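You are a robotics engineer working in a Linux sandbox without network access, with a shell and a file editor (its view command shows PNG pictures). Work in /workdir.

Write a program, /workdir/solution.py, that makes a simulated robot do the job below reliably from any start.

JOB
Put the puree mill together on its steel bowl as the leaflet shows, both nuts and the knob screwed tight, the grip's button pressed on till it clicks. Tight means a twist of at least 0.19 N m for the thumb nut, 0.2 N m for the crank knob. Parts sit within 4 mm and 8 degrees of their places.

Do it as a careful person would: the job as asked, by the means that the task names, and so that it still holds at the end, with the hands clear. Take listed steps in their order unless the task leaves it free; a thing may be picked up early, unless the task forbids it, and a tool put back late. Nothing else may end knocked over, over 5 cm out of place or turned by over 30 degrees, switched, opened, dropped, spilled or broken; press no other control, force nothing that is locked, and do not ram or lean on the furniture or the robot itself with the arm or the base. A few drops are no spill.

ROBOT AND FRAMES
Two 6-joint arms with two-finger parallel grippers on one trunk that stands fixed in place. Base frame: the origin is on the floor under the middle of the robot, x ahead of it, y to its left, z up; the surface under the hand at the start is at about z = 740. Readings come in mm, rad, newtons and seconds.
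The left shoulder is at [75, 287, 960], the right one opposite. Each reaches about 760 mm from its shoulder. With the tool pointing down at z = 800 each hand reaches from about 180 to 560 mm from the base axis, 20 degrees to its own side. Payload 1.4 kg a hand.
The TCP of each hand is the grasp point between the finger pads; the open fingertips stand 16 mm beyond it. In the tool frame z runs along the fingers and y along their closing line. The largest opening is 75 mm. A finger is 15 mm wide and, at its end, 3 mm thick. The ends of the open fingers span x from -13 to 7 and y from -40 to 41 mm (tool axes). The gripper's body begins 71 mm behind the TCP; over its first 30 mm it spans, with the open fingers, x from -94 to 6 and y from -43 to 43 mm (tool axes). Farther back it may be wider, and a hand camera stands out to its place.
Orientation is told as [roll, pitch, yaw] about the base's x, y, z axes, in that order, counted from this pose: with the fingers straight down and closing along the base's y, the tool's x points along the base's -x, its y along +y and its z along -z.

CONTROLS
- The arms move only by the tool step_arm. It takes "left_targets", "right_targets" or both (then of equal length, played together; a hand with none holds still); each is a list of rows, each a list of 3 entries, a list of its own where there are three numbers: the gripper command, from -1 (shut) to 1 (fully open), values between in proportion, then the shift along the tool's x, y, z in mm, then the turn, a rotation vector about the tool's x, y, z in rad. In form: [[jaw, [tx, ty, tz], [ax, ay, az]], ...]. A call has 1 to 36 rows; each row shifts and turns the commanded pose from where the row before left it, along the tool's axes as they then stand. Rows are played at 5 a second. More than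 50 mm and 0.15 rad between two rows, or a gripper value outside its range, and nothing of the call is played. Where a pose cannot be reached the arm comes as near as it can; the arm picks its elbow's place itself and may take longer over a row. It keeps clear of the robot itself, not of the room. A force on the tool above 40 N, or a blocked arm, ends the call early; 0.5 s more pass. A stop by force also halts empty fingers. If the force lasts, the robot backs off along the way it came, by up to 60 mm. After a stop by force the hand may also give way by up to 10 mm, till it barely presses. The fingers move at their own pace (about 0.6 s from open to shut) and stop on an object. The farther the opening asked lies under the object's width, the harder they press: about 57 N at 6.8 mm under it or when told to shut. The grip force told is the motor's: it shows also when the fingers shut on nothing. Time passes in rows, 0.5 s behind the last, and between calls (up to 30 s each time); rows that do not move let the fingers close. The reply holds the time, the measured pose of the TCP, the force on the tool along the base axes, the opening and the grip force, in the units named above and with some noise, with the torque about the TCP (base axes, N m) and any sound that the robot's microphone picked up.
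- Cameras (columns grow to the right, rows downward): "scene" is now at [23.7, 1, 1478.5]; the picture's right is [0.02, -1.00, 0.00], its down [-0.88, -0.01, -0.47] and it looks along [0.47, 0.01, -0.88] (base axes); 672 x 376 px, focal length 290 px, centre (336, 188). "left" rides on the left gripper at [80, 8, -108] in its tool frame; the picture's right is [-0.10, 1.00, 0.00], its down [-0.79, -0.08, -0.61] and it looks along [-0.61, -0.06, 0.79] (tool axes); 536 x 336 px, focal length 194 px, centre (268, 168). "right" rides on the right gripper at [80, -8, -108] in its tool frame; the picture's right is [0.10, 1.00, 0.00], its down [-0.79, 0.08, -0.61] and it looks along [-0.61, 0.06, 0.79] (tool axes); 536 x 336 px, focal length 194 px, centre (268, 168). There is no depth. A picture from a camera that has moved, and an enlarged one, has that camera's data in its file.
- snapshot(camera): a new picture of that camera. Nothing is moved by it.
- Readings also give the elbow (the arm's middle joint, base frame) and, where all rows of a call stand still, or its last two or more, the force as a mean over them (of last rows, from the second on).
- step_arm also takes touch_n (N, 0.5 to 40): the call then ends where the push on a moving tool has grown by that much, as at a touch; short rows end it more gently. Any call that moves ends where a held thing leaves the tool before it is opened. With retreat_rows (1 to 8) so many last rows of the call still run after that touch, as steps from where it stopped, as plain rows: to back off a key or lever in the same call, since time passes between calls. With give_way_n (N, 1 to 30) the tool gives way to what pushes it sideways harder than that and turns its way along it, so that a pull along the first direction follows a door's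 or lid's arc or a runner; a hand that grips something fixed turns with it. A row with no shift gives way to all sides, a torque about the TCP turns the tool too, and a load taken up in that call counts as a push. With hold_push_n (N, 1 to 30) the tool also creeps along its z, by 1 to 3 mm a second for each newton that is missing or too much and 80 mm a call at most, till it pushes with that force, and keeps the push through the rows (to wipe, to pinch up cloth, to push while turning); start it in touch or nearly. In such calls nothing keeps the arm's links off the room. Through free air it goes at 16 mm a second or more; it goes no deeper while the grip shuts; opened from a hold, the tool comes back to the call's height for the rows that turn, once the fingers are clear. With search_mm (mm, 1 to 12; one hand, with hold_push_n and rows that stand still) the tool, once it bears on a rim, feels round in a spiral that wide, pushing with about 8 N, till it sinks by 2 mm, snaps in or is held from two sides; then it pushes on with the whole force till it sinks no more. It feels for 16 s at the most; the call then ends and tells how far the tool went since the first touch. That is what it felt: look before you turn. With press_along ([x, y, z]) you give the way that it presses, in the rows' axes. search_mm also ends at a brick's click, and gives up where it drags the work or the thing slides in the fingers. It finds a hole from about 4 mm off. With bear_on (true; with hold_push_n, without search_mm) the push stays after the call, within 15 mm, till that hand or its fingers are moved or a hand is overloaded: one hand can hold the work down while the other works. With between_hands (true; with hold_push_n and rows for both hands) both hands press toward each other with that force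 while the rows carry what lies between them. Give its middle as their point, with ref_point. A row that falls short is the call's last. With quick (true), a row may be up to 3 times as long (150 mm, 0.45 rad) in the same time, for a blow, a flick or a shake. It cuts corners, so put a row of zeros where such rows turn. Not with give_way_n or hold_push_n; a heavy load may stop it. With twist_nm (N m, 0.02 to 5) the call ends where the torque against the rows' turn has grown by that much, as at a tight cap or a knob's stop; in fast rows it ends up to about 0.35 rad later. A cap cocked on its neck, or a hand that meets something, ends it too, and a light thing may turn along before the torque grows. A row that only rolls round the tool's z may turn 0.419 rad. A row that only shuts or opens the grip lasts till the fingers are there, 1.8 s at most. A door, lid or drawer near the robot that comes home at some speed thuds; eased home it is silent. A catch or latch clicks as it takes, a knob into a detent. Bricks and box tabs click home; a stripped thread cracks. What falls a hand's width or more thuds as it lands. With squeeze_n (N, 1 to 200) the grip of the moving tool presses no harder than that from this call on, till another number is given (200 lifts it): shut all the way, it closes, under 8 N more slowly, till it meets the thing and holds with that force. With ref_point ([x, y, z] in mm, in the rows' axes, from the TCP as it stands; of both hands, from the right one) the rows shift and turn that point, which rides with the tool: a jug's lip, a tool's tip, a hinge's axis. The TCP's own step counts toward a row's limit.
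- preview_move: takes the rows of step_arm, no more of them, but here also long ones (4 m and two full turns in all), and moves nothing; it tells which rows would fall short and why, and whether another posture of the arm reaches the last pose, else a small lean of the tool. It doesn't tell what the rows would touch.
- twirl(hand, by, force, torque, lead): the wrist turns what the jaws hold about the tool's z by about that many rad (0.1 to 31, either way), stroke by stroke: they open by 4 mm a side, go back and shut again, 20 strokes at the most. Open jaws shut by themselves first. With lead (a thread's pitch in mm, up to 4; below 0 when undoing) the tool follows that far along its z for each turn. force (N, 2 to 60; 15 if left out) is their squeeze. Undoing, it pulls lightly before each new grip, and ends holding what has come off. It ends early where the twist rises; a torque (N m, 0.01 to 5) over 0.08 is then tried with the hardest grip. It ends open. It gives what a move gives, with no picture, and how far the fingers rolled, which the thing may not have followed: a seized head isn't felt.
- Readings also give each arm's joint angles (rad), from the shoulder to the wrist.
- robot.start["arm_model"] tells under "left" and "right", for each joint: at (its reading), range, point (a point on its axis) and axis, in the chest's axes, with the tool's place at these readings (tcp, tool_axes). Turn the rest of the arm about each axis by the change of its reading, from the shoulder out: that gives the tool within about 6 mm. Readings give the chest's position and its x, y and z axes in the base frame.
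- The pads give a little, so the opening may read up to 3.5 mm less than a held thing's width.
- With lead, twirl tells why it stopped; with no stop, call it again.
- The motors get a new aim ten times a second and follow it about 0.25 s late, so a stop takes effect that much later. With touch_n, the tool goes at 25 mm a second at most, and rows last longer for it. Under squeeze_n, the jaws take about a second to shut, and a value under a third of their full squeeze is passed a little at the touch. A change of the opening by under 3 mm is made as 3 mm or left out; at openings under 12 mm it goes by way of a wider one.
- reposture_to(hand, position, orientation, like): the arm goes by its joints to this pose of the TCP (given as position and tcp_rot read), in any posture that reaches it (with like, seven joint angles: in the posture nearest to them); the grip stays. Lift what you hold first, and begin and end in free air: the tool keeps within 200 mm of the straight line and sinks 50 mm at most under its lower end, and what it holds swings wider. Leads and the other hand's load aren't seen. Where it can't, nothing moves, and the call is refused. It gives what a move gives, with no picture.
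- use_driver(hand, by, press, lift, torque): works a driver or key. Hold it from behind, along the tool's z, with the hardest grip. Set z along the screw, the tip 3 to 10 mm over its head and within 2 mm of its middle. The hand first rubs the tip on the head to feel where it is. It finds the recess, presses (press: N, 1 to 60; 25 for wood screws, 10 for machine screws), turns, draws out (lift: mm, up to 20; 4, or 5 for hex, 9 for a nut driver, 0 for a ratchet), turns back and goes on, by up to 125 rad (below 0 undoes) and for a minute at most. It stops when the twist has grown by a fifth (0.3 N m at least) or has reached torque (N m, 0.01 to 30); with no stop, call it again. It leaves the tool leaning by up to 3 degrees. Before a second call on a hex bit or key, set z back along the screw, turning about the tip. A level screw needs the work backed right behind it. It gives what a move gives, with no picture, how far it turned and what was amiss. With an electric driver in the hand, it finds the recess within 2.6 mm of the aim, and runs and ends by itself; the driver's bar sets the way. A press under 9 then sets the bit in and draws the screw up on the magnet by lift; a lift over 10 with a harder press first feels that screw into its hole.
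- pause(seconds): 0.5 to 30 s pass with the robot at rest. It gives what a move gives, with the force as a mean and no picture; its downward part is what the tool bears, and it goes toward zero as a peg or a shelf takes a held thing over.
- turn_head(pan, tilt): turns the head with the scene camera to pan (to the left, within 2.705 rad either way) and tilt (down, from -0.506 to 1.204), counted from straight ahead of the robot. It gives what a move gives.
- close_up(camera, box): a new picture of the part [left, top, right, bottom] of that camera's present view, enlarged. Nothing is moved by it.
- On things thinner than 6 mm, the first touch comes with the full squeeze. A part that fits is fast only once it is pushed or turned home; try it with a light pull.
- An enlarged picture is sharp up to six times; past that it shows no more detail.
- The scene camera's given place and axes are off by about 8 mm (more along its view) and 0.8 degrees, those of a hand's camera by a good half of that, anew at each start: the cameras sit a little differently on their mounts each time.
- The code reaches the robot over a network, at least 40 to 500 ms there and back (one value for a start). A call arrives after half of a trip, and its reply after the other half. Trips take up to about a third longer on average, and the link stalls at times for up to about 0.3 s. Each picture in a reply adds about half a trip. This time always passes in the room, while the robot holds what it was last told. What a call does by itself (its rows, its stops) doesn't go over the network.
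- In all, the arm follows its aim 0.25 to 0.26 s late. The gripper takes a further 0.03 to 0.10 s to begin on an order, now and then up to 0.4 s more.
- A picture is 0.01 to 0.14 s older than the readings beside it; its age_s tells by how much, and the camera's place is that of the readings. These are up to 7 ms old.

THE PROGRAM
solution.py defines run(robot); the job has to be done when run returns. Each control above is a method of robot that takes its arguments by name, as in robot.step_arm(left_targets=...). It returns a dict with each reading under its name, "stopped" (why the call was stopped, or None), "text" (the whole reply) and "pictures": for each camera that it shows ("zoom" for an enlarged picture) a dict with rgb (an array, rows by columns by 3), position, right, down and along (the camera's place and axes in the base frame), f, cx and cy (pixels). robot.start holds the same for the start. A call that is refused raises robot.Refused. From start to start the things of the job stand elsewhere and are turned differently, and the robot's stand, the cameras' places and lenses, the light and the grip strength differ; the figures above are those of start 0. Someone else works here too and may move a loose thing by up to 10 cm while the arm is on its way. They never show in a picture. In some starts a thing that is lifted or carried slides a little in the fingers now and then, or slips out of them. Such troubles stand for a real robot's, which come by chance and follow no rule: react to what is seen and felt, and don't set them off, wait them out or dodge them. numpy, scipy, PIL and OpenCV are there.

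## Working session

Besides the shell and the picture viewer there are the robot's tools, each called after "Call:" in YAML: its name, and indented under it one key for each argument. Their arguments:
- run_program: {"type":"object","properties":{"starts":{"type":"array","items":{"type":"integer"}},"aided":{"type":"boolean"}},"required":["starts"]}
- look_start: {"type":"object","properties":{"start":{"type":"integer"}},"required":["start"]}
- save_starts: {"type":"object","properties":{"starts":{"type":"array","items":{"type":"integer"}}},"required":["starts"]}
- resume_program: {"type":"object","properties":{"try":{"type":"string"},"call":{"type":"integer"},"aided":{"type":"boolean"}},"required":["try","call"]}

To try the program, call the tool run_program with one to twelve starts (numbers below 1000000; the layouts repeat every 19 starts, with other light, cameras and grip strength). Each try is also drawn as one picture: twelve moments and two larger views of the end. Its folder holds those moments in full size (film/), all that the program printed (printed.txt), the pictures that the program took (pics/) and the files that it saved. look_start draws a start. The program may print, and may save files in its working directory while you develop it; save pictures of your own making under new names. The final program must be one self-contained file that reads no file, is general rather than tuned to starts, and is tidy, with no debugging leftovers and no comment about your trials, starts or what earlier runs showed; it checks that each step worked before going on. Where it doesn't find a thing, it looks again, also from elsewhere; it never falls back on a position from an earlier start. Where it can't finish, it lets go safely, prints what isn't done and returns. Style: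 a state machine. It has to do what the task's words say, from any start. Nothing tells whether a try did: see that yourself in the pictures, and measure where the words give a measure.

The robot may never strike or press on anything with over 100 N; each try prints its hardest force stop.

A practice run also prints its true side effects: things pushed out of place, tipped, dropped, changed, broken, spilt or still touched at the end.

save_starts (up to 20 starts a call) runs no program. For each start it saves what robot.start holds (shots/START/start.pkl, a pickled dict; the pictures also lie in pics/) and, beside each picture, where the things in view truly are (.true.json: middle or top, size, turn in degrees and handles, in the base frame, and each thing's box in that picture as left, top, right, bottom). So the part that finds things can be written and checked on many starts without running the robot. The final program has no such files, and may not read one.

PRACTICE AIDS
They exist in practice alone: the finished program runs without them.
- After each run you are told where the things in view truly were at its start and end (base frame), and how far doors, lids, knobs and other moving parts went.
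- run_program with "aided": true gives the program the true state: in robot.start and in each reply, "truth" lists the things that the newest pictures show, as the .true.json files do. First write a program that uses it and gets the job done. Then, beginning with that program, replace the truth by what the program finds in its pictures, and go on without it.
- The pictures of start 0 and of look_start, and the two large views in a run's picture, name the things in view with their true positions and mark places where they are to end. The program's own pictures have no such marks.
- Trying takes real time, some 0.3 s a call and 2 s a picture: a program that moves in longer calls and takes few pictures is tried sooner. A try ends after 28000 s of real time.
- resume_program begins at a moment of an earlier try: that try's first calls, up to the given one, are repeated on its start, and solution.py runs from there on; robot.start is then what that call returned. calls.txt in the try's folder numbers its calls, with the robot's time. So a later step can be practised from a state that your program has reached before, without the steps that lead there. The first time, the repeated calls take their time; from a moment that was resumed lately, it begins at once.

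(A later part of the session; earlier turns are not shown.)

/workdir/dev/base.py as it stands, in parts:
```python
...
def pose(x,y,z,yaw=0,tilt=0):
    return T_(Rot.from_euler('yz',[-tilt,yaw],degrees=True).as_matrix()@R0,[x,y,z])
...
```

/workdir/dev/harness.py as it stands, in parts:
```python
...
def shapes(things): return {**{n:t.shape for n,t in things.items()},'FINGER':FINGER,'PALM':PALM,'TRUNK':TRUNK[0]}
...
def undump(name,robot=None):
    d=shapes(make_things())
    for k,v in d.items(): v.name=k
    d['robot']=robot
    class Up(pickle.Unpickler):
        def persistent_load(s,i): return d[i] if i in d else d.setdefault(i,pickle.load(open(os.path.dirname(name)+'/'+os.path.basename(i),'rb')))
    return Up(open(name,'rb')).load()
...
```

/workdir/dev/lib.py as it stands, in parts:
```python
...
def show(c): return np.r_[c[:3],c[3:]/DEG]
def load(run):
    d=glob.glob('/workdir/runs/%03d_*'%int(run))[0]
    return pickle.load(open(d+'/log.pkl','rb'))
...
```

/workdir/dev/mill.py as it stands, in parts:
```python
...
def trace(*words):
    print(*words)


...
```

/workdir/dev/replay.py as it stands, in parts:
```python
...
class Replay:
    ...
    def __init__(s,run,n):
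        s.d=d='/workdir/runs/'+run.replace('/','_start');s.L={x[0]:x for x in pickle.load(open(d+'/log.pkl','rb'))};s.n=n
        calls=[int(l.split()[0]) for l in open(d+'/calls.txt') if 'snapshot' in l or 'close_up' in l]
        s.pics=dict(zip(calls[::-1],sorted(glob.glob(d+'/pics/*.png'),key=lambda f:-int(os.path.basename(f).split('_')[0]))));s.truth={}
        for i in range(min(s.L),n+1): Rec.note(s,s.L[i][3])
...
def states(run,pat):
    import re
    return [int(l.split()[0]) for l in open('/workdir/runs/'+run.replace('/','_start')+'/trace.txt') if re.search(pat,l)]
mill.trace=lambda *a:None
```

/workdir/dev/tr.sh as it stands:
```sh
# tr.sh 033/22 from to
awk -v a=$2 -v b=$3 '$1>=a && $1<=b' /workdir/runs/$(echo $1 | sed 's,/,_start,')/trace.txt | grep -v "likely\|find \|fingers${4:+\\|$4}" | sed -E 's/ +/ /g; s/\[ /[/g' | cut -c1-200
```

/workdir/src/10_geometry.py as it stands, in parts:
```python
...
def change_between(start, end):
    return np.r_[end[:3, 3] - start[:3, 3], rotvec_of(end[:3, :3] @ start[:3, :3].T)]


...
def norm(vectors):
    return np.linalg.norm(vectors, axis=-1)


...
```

```bash
cd /workdir; ls src dev | tr '\n' ' '; grep -c "def steer" src/80*; grep -c "swung away" src/90*; for d in runs/049* runs/050*; do echo $d $(ls $d | tr '\n' ' ') $(ls $d/ck | wc -l) $(ls $d/ck | grep -c '^s') $(ls $d/ck | grep -c big); done; du -sh runs; sed -n 288,300p runs/050_start110/calls.txt | cut -c1-200; ls shots | head -30 | tr '\n' ' '
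```

```text
dev: __pycache__ a.txt b.txt b1.py base.py calls.py e1.py ed.py fitview.py harness.py hist.py ins.sh k2.py k3.py kicks.py lay20.pkl lay21.pkl lay22.pkl lay23.pkl lay24.pkl lay25.pkl lay26.pkl lay27.pkl lay28.pkl lay29.pkl lay30.pkl lay31.pkl lay32.pkl lay33.pkl lay34.pkl lay35.pkl lay36.pkl lay37.pkl lay38.pkl lib.py mill.py mock.py mocks.sh old oor.py pics.py prep.py replay.py sag.py sag2.py seg.py src_048 t1.py tr.sh w22.txt w29.txt w31.txt why.py xp.py  src: 10_geometry.py 20_table.py 30_shapes.py 35_parts.py 40_fit.py 45_census.py 50_arm.py 60_bench.py 70_plan.py 80_skills.py 90_machine.py 0
1
runs/049_start105 calls.txt ck film.png log.pkl printed.txt solution.py trace.txt 7 3 2
runs/049_start106 calls.txt ck film.png log.pkl printed.txt solution.py trace.txt 231 93 4
runs/049_start107 calls.txt ck film.png log.pkl printed.txt solution.py trace.txt 253 98 6
runs/049_start108 calls.txt ck film.png log.pkl printed.txt solution.py trace.txt 211 82 3
runs/050_start102 calls.txt ck film.png printed.txt solution.py trace.txt 148 10 0
runs/050_start105 calls.txt ck film.png printed.txt solution.py trace.txt 146 8 0
runs/050_start109 calls.txt ck film.png printed.txt solution.py trace.txt 131 3 0
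runs/050_start110 calls.txt ck film.png printed.txt solution.py trace.txt 44 8 0
runs/050_start111 calls.txt ck film.png printed.txt solution.py trace.txt 177 22 0
runs/050_start112 calls.txt ck film.png printed.txt solution.py trace.txt 98 5 0
runs/050_start113 calls.txt ck film.png printed.txt solution.py trace.txt 155 10 0
runs/050_start114 calls.txt ck film.png printed.txt solution.py trace.txt 139 2 0
5.2G	runs
288 542.1 s snapshot
289 545.6 s step_arm
290 548.7 s step_arm
291 551.9 s step_arm
292 552.7 s step_arm
293 553.7 s step_arm
294 555.3 s step_arm
295 556.2 s step_arm
296 558.0 s step_arm
297 560.1 s step_arm
298 561.0 s step_arm
299 561.1 s snapshot
300 561.4 s snapshot
0 1 10 11 12 13 14 15 16 17 18 2 3 4 5 6 7 8 9 
```

```bash
cd /workdir; sh dev/tr.sh 050/112 140 175 'look' | cut -c1-190;  echo; sh dev/tr.sh 050/112 660 710 'look' | cut -c1-190
```

```text
140 319 == ALIGN left hopper
141 326 grips left True 4.5 4.7 57.1
145 326 hold hopper True [(0.69, 1568)] [-1.19 0.49 -0.3 0.4 -0.06 0.45] [325.74 5.36 828.42] 70.4 T[326.0, 5.0] z[826.0, 914.0] yaw-109.0 tilt1
145 326 measure bowl True [(0.53, 635)] [0.91 0.42 -0.6 -0. -0. 0. ] [329.74 5.9 739.4 ] -30.0 T[328.0, 5.0] z[740.0, 814.0] yaw-42.0 tilt0
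145 326 == INSERT left hopper
147 334 settle [-0.79 -1.14 0.26 -0. 0. -0. ]
149 338 settle [1.3 -1.02 1.49 -0.01 -0. 0. ]
151 343 settle [-0.2 -0.31 0.19 -0. 0. -0. ]
152 348 short 7.297002455594338
152 348 grips left True 4.5 4.7 57.5
152 348 == RELEASE left hopper
155 352 == CHECK left hopper
159 352 measure hopper True [(0.23, 2157), (0.63, 2179)] [-7.16 -13.45 0.86 0.04 0.21 -3.5 ] [322.57 -7.55 800.26] 66.5 T[323.0, -8.0] z[800.0, 884.0] yaw-113.0 tilt0
159 352 check hopper [-7.16 -13.45 0.86] 0.2 -3.5
159 352 ## Setback: the hopper is not home.
159 352 == RECOVER
168 370 == SEARCH
168 370 == CHOOSE
168 370 == FETCH right hopper 0.2 [353.06 0.99 859.63 0.43 -0.18 -0. 0. ] [364.59 0.99 858.52 0.5 -0.18 0. -0. ]
175 398 measure hopper True [(0.63, 1104)] [0.25 -0.14 -0. -0. 0. -0.33] [322.83 -7.69 800.26] 66.2 T[323.0, -8.0] z[800.0, 884.0] yaw-113.0 tilt0

663 1336 measure right nut True [(0.82, 461)] [0.57 2.68 -0.34 -0.11 0.06 -0. ] [275.33 -94.82 871.9 ] 136.8 T[275.0, -95.0] z[872.0, 886.0] yaw-141.0 tilt0
663 1336 check right nut [1.93 -1.1 -0.16] 0.1 72.6
663 1336 ## The right nut is in place.
663 1336 == CHOOSE
663 1336 == FETCH right crank 3.5 [230.74 -0.15 778. 1.41 0. -0. -0. ] [331.53 0.81 915.73 0.05 0. 0. -0. ]
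667 1350 measure crank True [(0.7, 388)] [0.1 0.03 0. 0. -0. -0.04] [290.69 -284.23 740. ] -92.9 T[291.0, -308.0] z[740.0, 794.0] yaw-93.0 tilt0
669 1356 settle [-0.18 -1.81 0.55 -0. -0. -0. ]
671 1361 settle [0.26 0.05 0.46 -0.01 -0. 0. ]
672 1362 grips right True 8 6.5 56.7
673 1364 == ALIGN right crank
674 1371 grips right True 8 6.5 56.8
678 1371 hold crank True [(0.71, 463)] [-0.14 0.23 -0.32 0.21 -0.13 0.27] [308.25 -13.86 912.73] -115.5 T[298.0, -36.0] z[912.0, 967.0] yaw-115.0 tilt0
678 1371 measure paddle True [(0.66, 458)] [0.3 0.03 0.37 -0. 0. 1.29] [311.45 -15.6 806.6 ] -24.8 T[311.0, -16.0] z[806.0, 902.0] yaw-24.0 tilt0
678 1371 == INSERT right crank
680 1378 settle [-0.17 1.4 0.92 0.01 -0. 0. ]
682 1383 settle [0.05 0.58 -0.31 0. -0. -0. ]
683 1387 down 16.7 17.8
684 1390 down 5.8 5.9
685 1394 down -3 1.1
685 1394 grips right True 8 6.5 57.1
685 1394 == RELEASE right crank
688 1398 == CHECK right crank
692 1398 measure hopper False [(0.08, 1275), (0.13, 1581)] [0. 0. 0. 0. 0. 0.] [311.23 -16.31 800.06] 64.1 T[292.0, 7.0] z[800.0, 884.0] yaw-97.0 tilt0
692 1398 ## Setback: the hopper is not seen where it was.
692 1398 == RECOVER
701 1412 == SEARCH
701 1412 == CHOOSE
701 1412 == FETCH left crank 1.3 [407.95 -0.98 916.99 -0.44 -0. -0.21 -0. ] [407.95 -0.98 916.99 -0.44 -0. -0.21 -0. ]
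708 1437 measure crank False [(0.19, 392), (0.2, 392)] [0. 0. 0. 0. 0. 0.] [291.87 7.97 878.1 ] -96.5 T[293.0, -24.0] z[872.0, 947.0] yaw-85.0 tilt18
708 1437 ## Setback: the crank is not seen where it was.
708 1437 == RECOVER
```

```bash
cd /workdir/dev; cat > t1.py <<'E'
from replay import *
import re,collections
L=pickle.load(open('/workdir/runs/049_start108/log.pkl','rb'))
print([ (n,sorted(r)) for _,n,k,r in L if n=='snapshot'][5])
res=collections.defaultdict(list)
for run in ('049_start107','049_start106','049_start108','050_start111','050_start113','050_start109'):
    d='/workdir/runs/'+run;st=None
    for l in open(d+'/trace.txt'):
        w=l.split()
        if w[2]=='==': st=w[3];side=w[4] if len(w)>4 else None;name=''.join(w[5:7]).split('[')[0]
        f=None
        if st=='ALIGN' and w[2]=='hold': f='hold'
        if st=='CHECK' and w[2]=='measure' and w[3]!='hopper': f=name
        if not f: continue
        try: Fs=undump(f'{d}/ck/f{int(w[0]):04d}_{f}.pkl')
        except Exception as e: continue
        F=max(Fs,key=lambda x:x.score)
        if len(F.views)<2: continue
        v=F.views[side=='right']
        G=Fit(F.shapes,Fs[0].guess,[v],Fs[0].spread,F.others)
        if G.score<.5: G=max(G,Fit(F.shapes,Fs[0].guess,[v],Fs[0].spread*2.5,F.others),key=lambda x:x.score)
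        a,b=F.pose@F.shapes[0][1],G.pose@F.shapes[0][1];c=show(change_between(a,b))
        res[st,name.replace('left','').replace('right','')].append(f"{norm(c[:2]):.1f}/{c[2]:.1f}/{norm(c[3:5]):.0f}({G.score:.1f})")
for k,v in sorted(res.items()): print(*k,*v)
E
python3 t1.py
```

```text
('snapshot', ['stopped', 'taken', 'text', 'truth'])
ALIGN bar 0.2/-0.0/0(0.7) 0.2/-0.3/0(0.7) 0.3/-0.2/1(0.8) 0.2/-0.2/1(0.8) 0.2/-0.7/0(0.7) 0.0/-0.1/0(0.8) 1.3/0.9/2(0.5) 0.2/-0.2/0(0.8) 0.1/-0.0/0(0.8) 0.0/0.0/0(0.8) 0.2/-0.1/0(0.8)
ALIGN button 0.2/0.4/0(0.7) 0.3/0.5/0(0.7) 0.3/-0.4/0(0.6) 1.0/1.0/0(0.7) 0.1/0.2/0(0.7) 0.7/0.8/0(0.8) 0.4/0.3/0(0.6)
ALIGN collar 0.2/0.1/0(0.7) 0.4/0.6/0(0.8) 0.4/0.6/0(0.8) 0.6/0.4/0(0.7) 0.5/0.7/1(0.8) 0.3/0.5/0(0.8)
ALIGN crank 0.9/-1.0/0(0.7) 0.2/0.4/0(0.7) 0.0/-0.0/0(0.8) 1.1/-0.6/2(0.4) 0.6/-0.2/0(0.5) 0.2/0.7/0(0.7)
ALIGN disc 0.2/0.3/0(0.6) 0.2/-0.1/0(0.6) 0.1/-0.1/0(0.6) 1.4/-1.0/0(0.6) 0.3/0.1/0(0.6) 0.5/0.2/1(0.5)
ALIGN grip 0.7/-0.4/0(0.7) 0.4/0.2/0(0.6) 0.2/-0.3/0(0.7) 0.1/0.1/0(0.7) 0.1/-0.0/0(0.6) 0.1/-0.3/0(0.7)
ALIGN hopper 0.5/0.7/0(0.6) 0.4/0.3/0(0.6) 0.3/0.3/0(0.7) 0.3/0.2/0(0.7) 0.4/0.4/0(0.7) 0.2/0.1/0(0.7) 0.6/0.5/0(0.7) 0.3/0.2/0(0.7) 0.1/0.1/0(0.7)
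ALIGN knob 0.2/0.3/0(0.8) 0.0/0.0/0(0.7) 0.0/0.1/0(0.7) 0.0/0.1/0(0.8) 0.2/0.2/0(0.8) 0.0/0.1/0(0.8)
ALIGN nut 0.3/0.4/0(0.8) 0.2/0.3/0(0.9) 0.2/0.3/0(0.8) 0.1/-0.2/0(0.8) 0.3/0.4/0(0.8) 0.2/0.3/0(0.7) 0.1/0.1/0(0.7) 0.3/0.5/0(0.8) 0.4/0.5/0(0.8) 0.3/0.3/0(0.7) 0.1/0.2/0(0.8) 0.3/0.4/0(0.8)
ALIGN paddle 0.8/0.2/0(0.7) 0.5/0.2/0(0.7) 0.4/-0.6/0(0.6) 0.6/0.8/0(0.7) 0.5/0.1/0(0.7) 0.5/0.4/0(0.7) 0.3/-0.4/0(0.7)
ALIGN spring 3.8/-1.8/5(0.5) 2.9/-1.1/3(0.4) 1.2/-1.4/1(0.5) 0.7/1.7/4(0.4) 4.2/-2.3/5(0.5) 0.8/-0.4/3(0.5) 0.3/-0.1/1(0.5)
CHECK bar 0.1/-0.4/0(0.7) 0.1/-0.3/1(0.7) 0.1/-0.0/0(0.8) 0.1/-0.5/0(0.7) 0.1/-0.2/0(0.8) 0.1/-0.3/1(0.8)
CHECK bowl 0.1/0.0/0(0.6) 3.1/-0.0/0(0.2) 0.1/0.0/0(0.6) 0.1/-0.0/0(0.5) 0.0/-0.0/0(0.6) 0.0/0.0/0(0.5)
CHECK button 0.8/1.2/0(0.7) 0.9/0.8/0(0.7) 1.1/1.2/0(0.8) 0.4/0.8/0(0.7) 0.8/1.0/0(0.8) 1.0/1.0/0(0.7)
CHECK collar 0.0/0.1/0(0.7) 0.0/0.1/0(0.6) 0.2/0.3/0(0.7) 0.4/0.3/1(0.8) 0.2/0.3/0(0.8) 0.1/0.1/0(0.7)
CHECK crank 0.2/-0.6/1(0.7) 0.1/0.2/0(0.7) 0.6/0.4/0(0.7) 0.7/0.5/1(0.6) 1.4/1.0/1(0.5) 0.3/0.4/0(0.7)
CHECK disc 0.1/0.2/0(0.8) 0.2/0.2/0(0.7) 0.2/0.3/0(0.8) 0.3/0.5/0(0.8) 0.4/0.6/0(0.7) 0.1/0.2/0(0.7)
CHECK grip 0.2/0.5/0(0.6) 0.8/1.3/1(0.6) 0.8/1.0/0(0.6) 0.4/0.6/0(0.6) 0.8/1.5/1(0.6) 0.6/0.9/0(0.7)
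CHECK knob 0.0/-0.0/0(0.7) 0.2/0.3/0(0.8) 0.3/0.6/0(0.8) 0.3/0.4/0(0.8) 0.2/0.3/0(0.8)
CHECK nut 0.3/0.5/0(0.8) 0.2/0.3/0(0.9) 0.1/0.1/0(0.8) 0.3/0.5/0(0.8) 0.6/0.7/0(0.8) 0.0/0.0/0(0.8) 0.4/0.7/0(0.8) 0.3/0.3/0(0.8) 0.4/0.5/0(0.8) 0.1/0.1/0(0.9) 0.2/0.4/0(0.8)
CHECK paddle 0.4/0.6/0(0.7) 0.1/-0.1/0(0.7) 0.3/0.3/0(0.7) 0.1/0.1/0(0.7) 0.3/0.5/0(0.7) 0.4/0.3/0(0.8)
CHECK spring 1.2/1.1/1(0.4) 2.1/-1.5/4(0.4) 2.7/4.1/1(0.6) 0.4/-0.0/2(0.4) 2.4/1.5/3(0.5) 2.6/1.8/2(0.5)
```

```bash
cd /workdir; sh dev/tr.sh 050/113 497 505 'look' | cut -c1-150 | tail -6; sed -n 504,505p runs/050_start113/calls.txt; echo; sh dev/tr.sh 050/113 798 814 'look' | cut -c1-170; echo; sh dev/tr.sh 050/102 960 973 'look' | cut -c1-170; grep -h "tighten " runs/050_start102/trace.txt | tail -8 | cut -c1-60; for s in 105 109 111 113 114 102; do echo $s $(grep -c stuck runs/050_start$s/trace.txt) $(grep -c dab runs/050_start$s/trace.txt) $(grep "== INSERT" runs/050_start$s/trace.txt | cut -d' ' -f6- | uniq -c | grep -v " 1 "); done; python3 - <<'E'
import pickle
L=pickle.load(open('/workdir/runs/049_start108/log.pkl','rb'))
print(sorted([r for _,n,k,r in L if n=='step_arm'][50]))
E
```

```text
498 1006 stuck 15.3
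501 1017 down -0.8 6.5
502 1017 stuck 6.5
502 1017 grips left True 26 24.9 54.0
505 1022 ## Setback: the right arm stopped: out of reach.
505 1022 == RECOVER
504 1021.0 s step_arm
505 1022.4 s step_arm

798 1538 settle [0.18 0.75 0. -0. -0.01 -0. ]
799 1541 down 17.1 14.6
800 1544 down 2.6 3.9
801 1547 down -3 -0.9
801 1547 grips left True 8 6.7 54.1
801 1547 == RELEASE left crank
804 1550 == CHECK left crank
808 1550 measure hopper True [(0.71, 1313)] [-0.1 -4.53 -0.31 0. 0. -1.62] [342.12 -43.1 799.8 ] 111.7 T[339.0, -43.0] z[800.0, 884.0] yaw-68.0 tilt0
814 1554 measure crank True [(0.71, 755)] [-0.22 -1.36 3.65 -4.47 -2.12 0.28] [342.23 -44.25 881.33] 111.2 T[329.0, -19.0] z[876.0, 936.0] yaw111.0 tilt5
814 1554 check crank [-0.22 -1.36 3.65] 5.0 0.3
814 1554 ## Setback: the crank is not home.
814 1554 == RECOVER

960 1858 settle [0.66 -0.37 -0.55 0.01 -0. -0.01]
961 1861 grips left True 30 29.6 57.8
963 1861 measure hopper True [(0.69, 540)] [7.43 5. 0.02 1.45 -2.56 -0.27] [335.84 23.08 804.79] 65.7 T[333.0, 20.0] z[796.0, 898.0] yaw67.0 tilt4
963 1861 raised 9.2 4.2
966 1865 measure hopper True [(0.72, 573)] [-0.03 0.05 0.04 -0.09 -0.37 0.93] [335.81 23.13 804.83] 66.6 T[333.0, 20.0] z[795.0, 899.0] yaw67.0 tilt5
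966 1865 raised 9.3 4.5
969 1869 measure hopper True [(0.73, 561)] [-0.69 -0.69 -0.48 -0.16 0.25 0.22] [335.12 22.44 804.36] 66.8 T[332.0, 20.0] z[796.0, 897.0] yaw67.0 tilt4
969 1869 raised 8.6 4.2
972 1872 measure hopper True [(0.74, 540)] [0.16 -0.18 -0.43 -0.3 0.23 -0.02] [335.28 22.26 803.93] 66.8 T[332.0, 20.0] z[796.0, 896.0] yaw67.0 tilt4
972 1872 raised 7.7 3.8
973 1876 ## Setback: the mill does not follow the hand that holds it.
973 1876 == RECOVER
882 1720 tighten 1.49 0.26 0.09 [ 0.09  0.53  0.76 -0.    0.
883 1721 tighten 1.39 0.28 0.09 [-0.81 -0.06  0.56 -0.    0.
884 1722 tighten 1.29 0.21 0.09 [-0.36  0.06  0.87 -0.    0.
885 1723 tighten 1.19 0.29 0.09 [-0.46  0.37  0.77 -0.    0.
886 1724 tighten 1.09 0.25 0.09 [-0.33 -0.48  1.07 -0.01  0.
887 1725 tighten 0.99 0.28 0.09 [-0.44 -0.27  0.97 -0.    0.
888 1726 tighten 0.89 0.36 0.09 [-0.44 -0.17  0.97 -0.    0.
889 1726 tighten 0.79 0.28 0.09 [-0.14 -0.47  1.37 -0.01  0.
105 5 1 2 bar
109 6 1 2 spring
111 4 1
113 17 1 5 bar 2 crank
114 3 1
102 0 1
['chest axes', 'chest position', 'head pan, tilt', 'left_elbow', 'left_ft_force', 'left_gripper_force', 'left_gripper_width', 'left_joint angles', 'left_position', 'left_tcp_rot', 'left_wrist_torque', "right joints allow a turn about the tool's z of", 'right_elbow', 'right_ft_force', 'right_gripper_force', 'right_gripper_width', 'right_joint angles', 'right_position', 'right_tcp_rot', 'right_wrist_torque', 'stopped', 'text', 'time', 'truth']
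```

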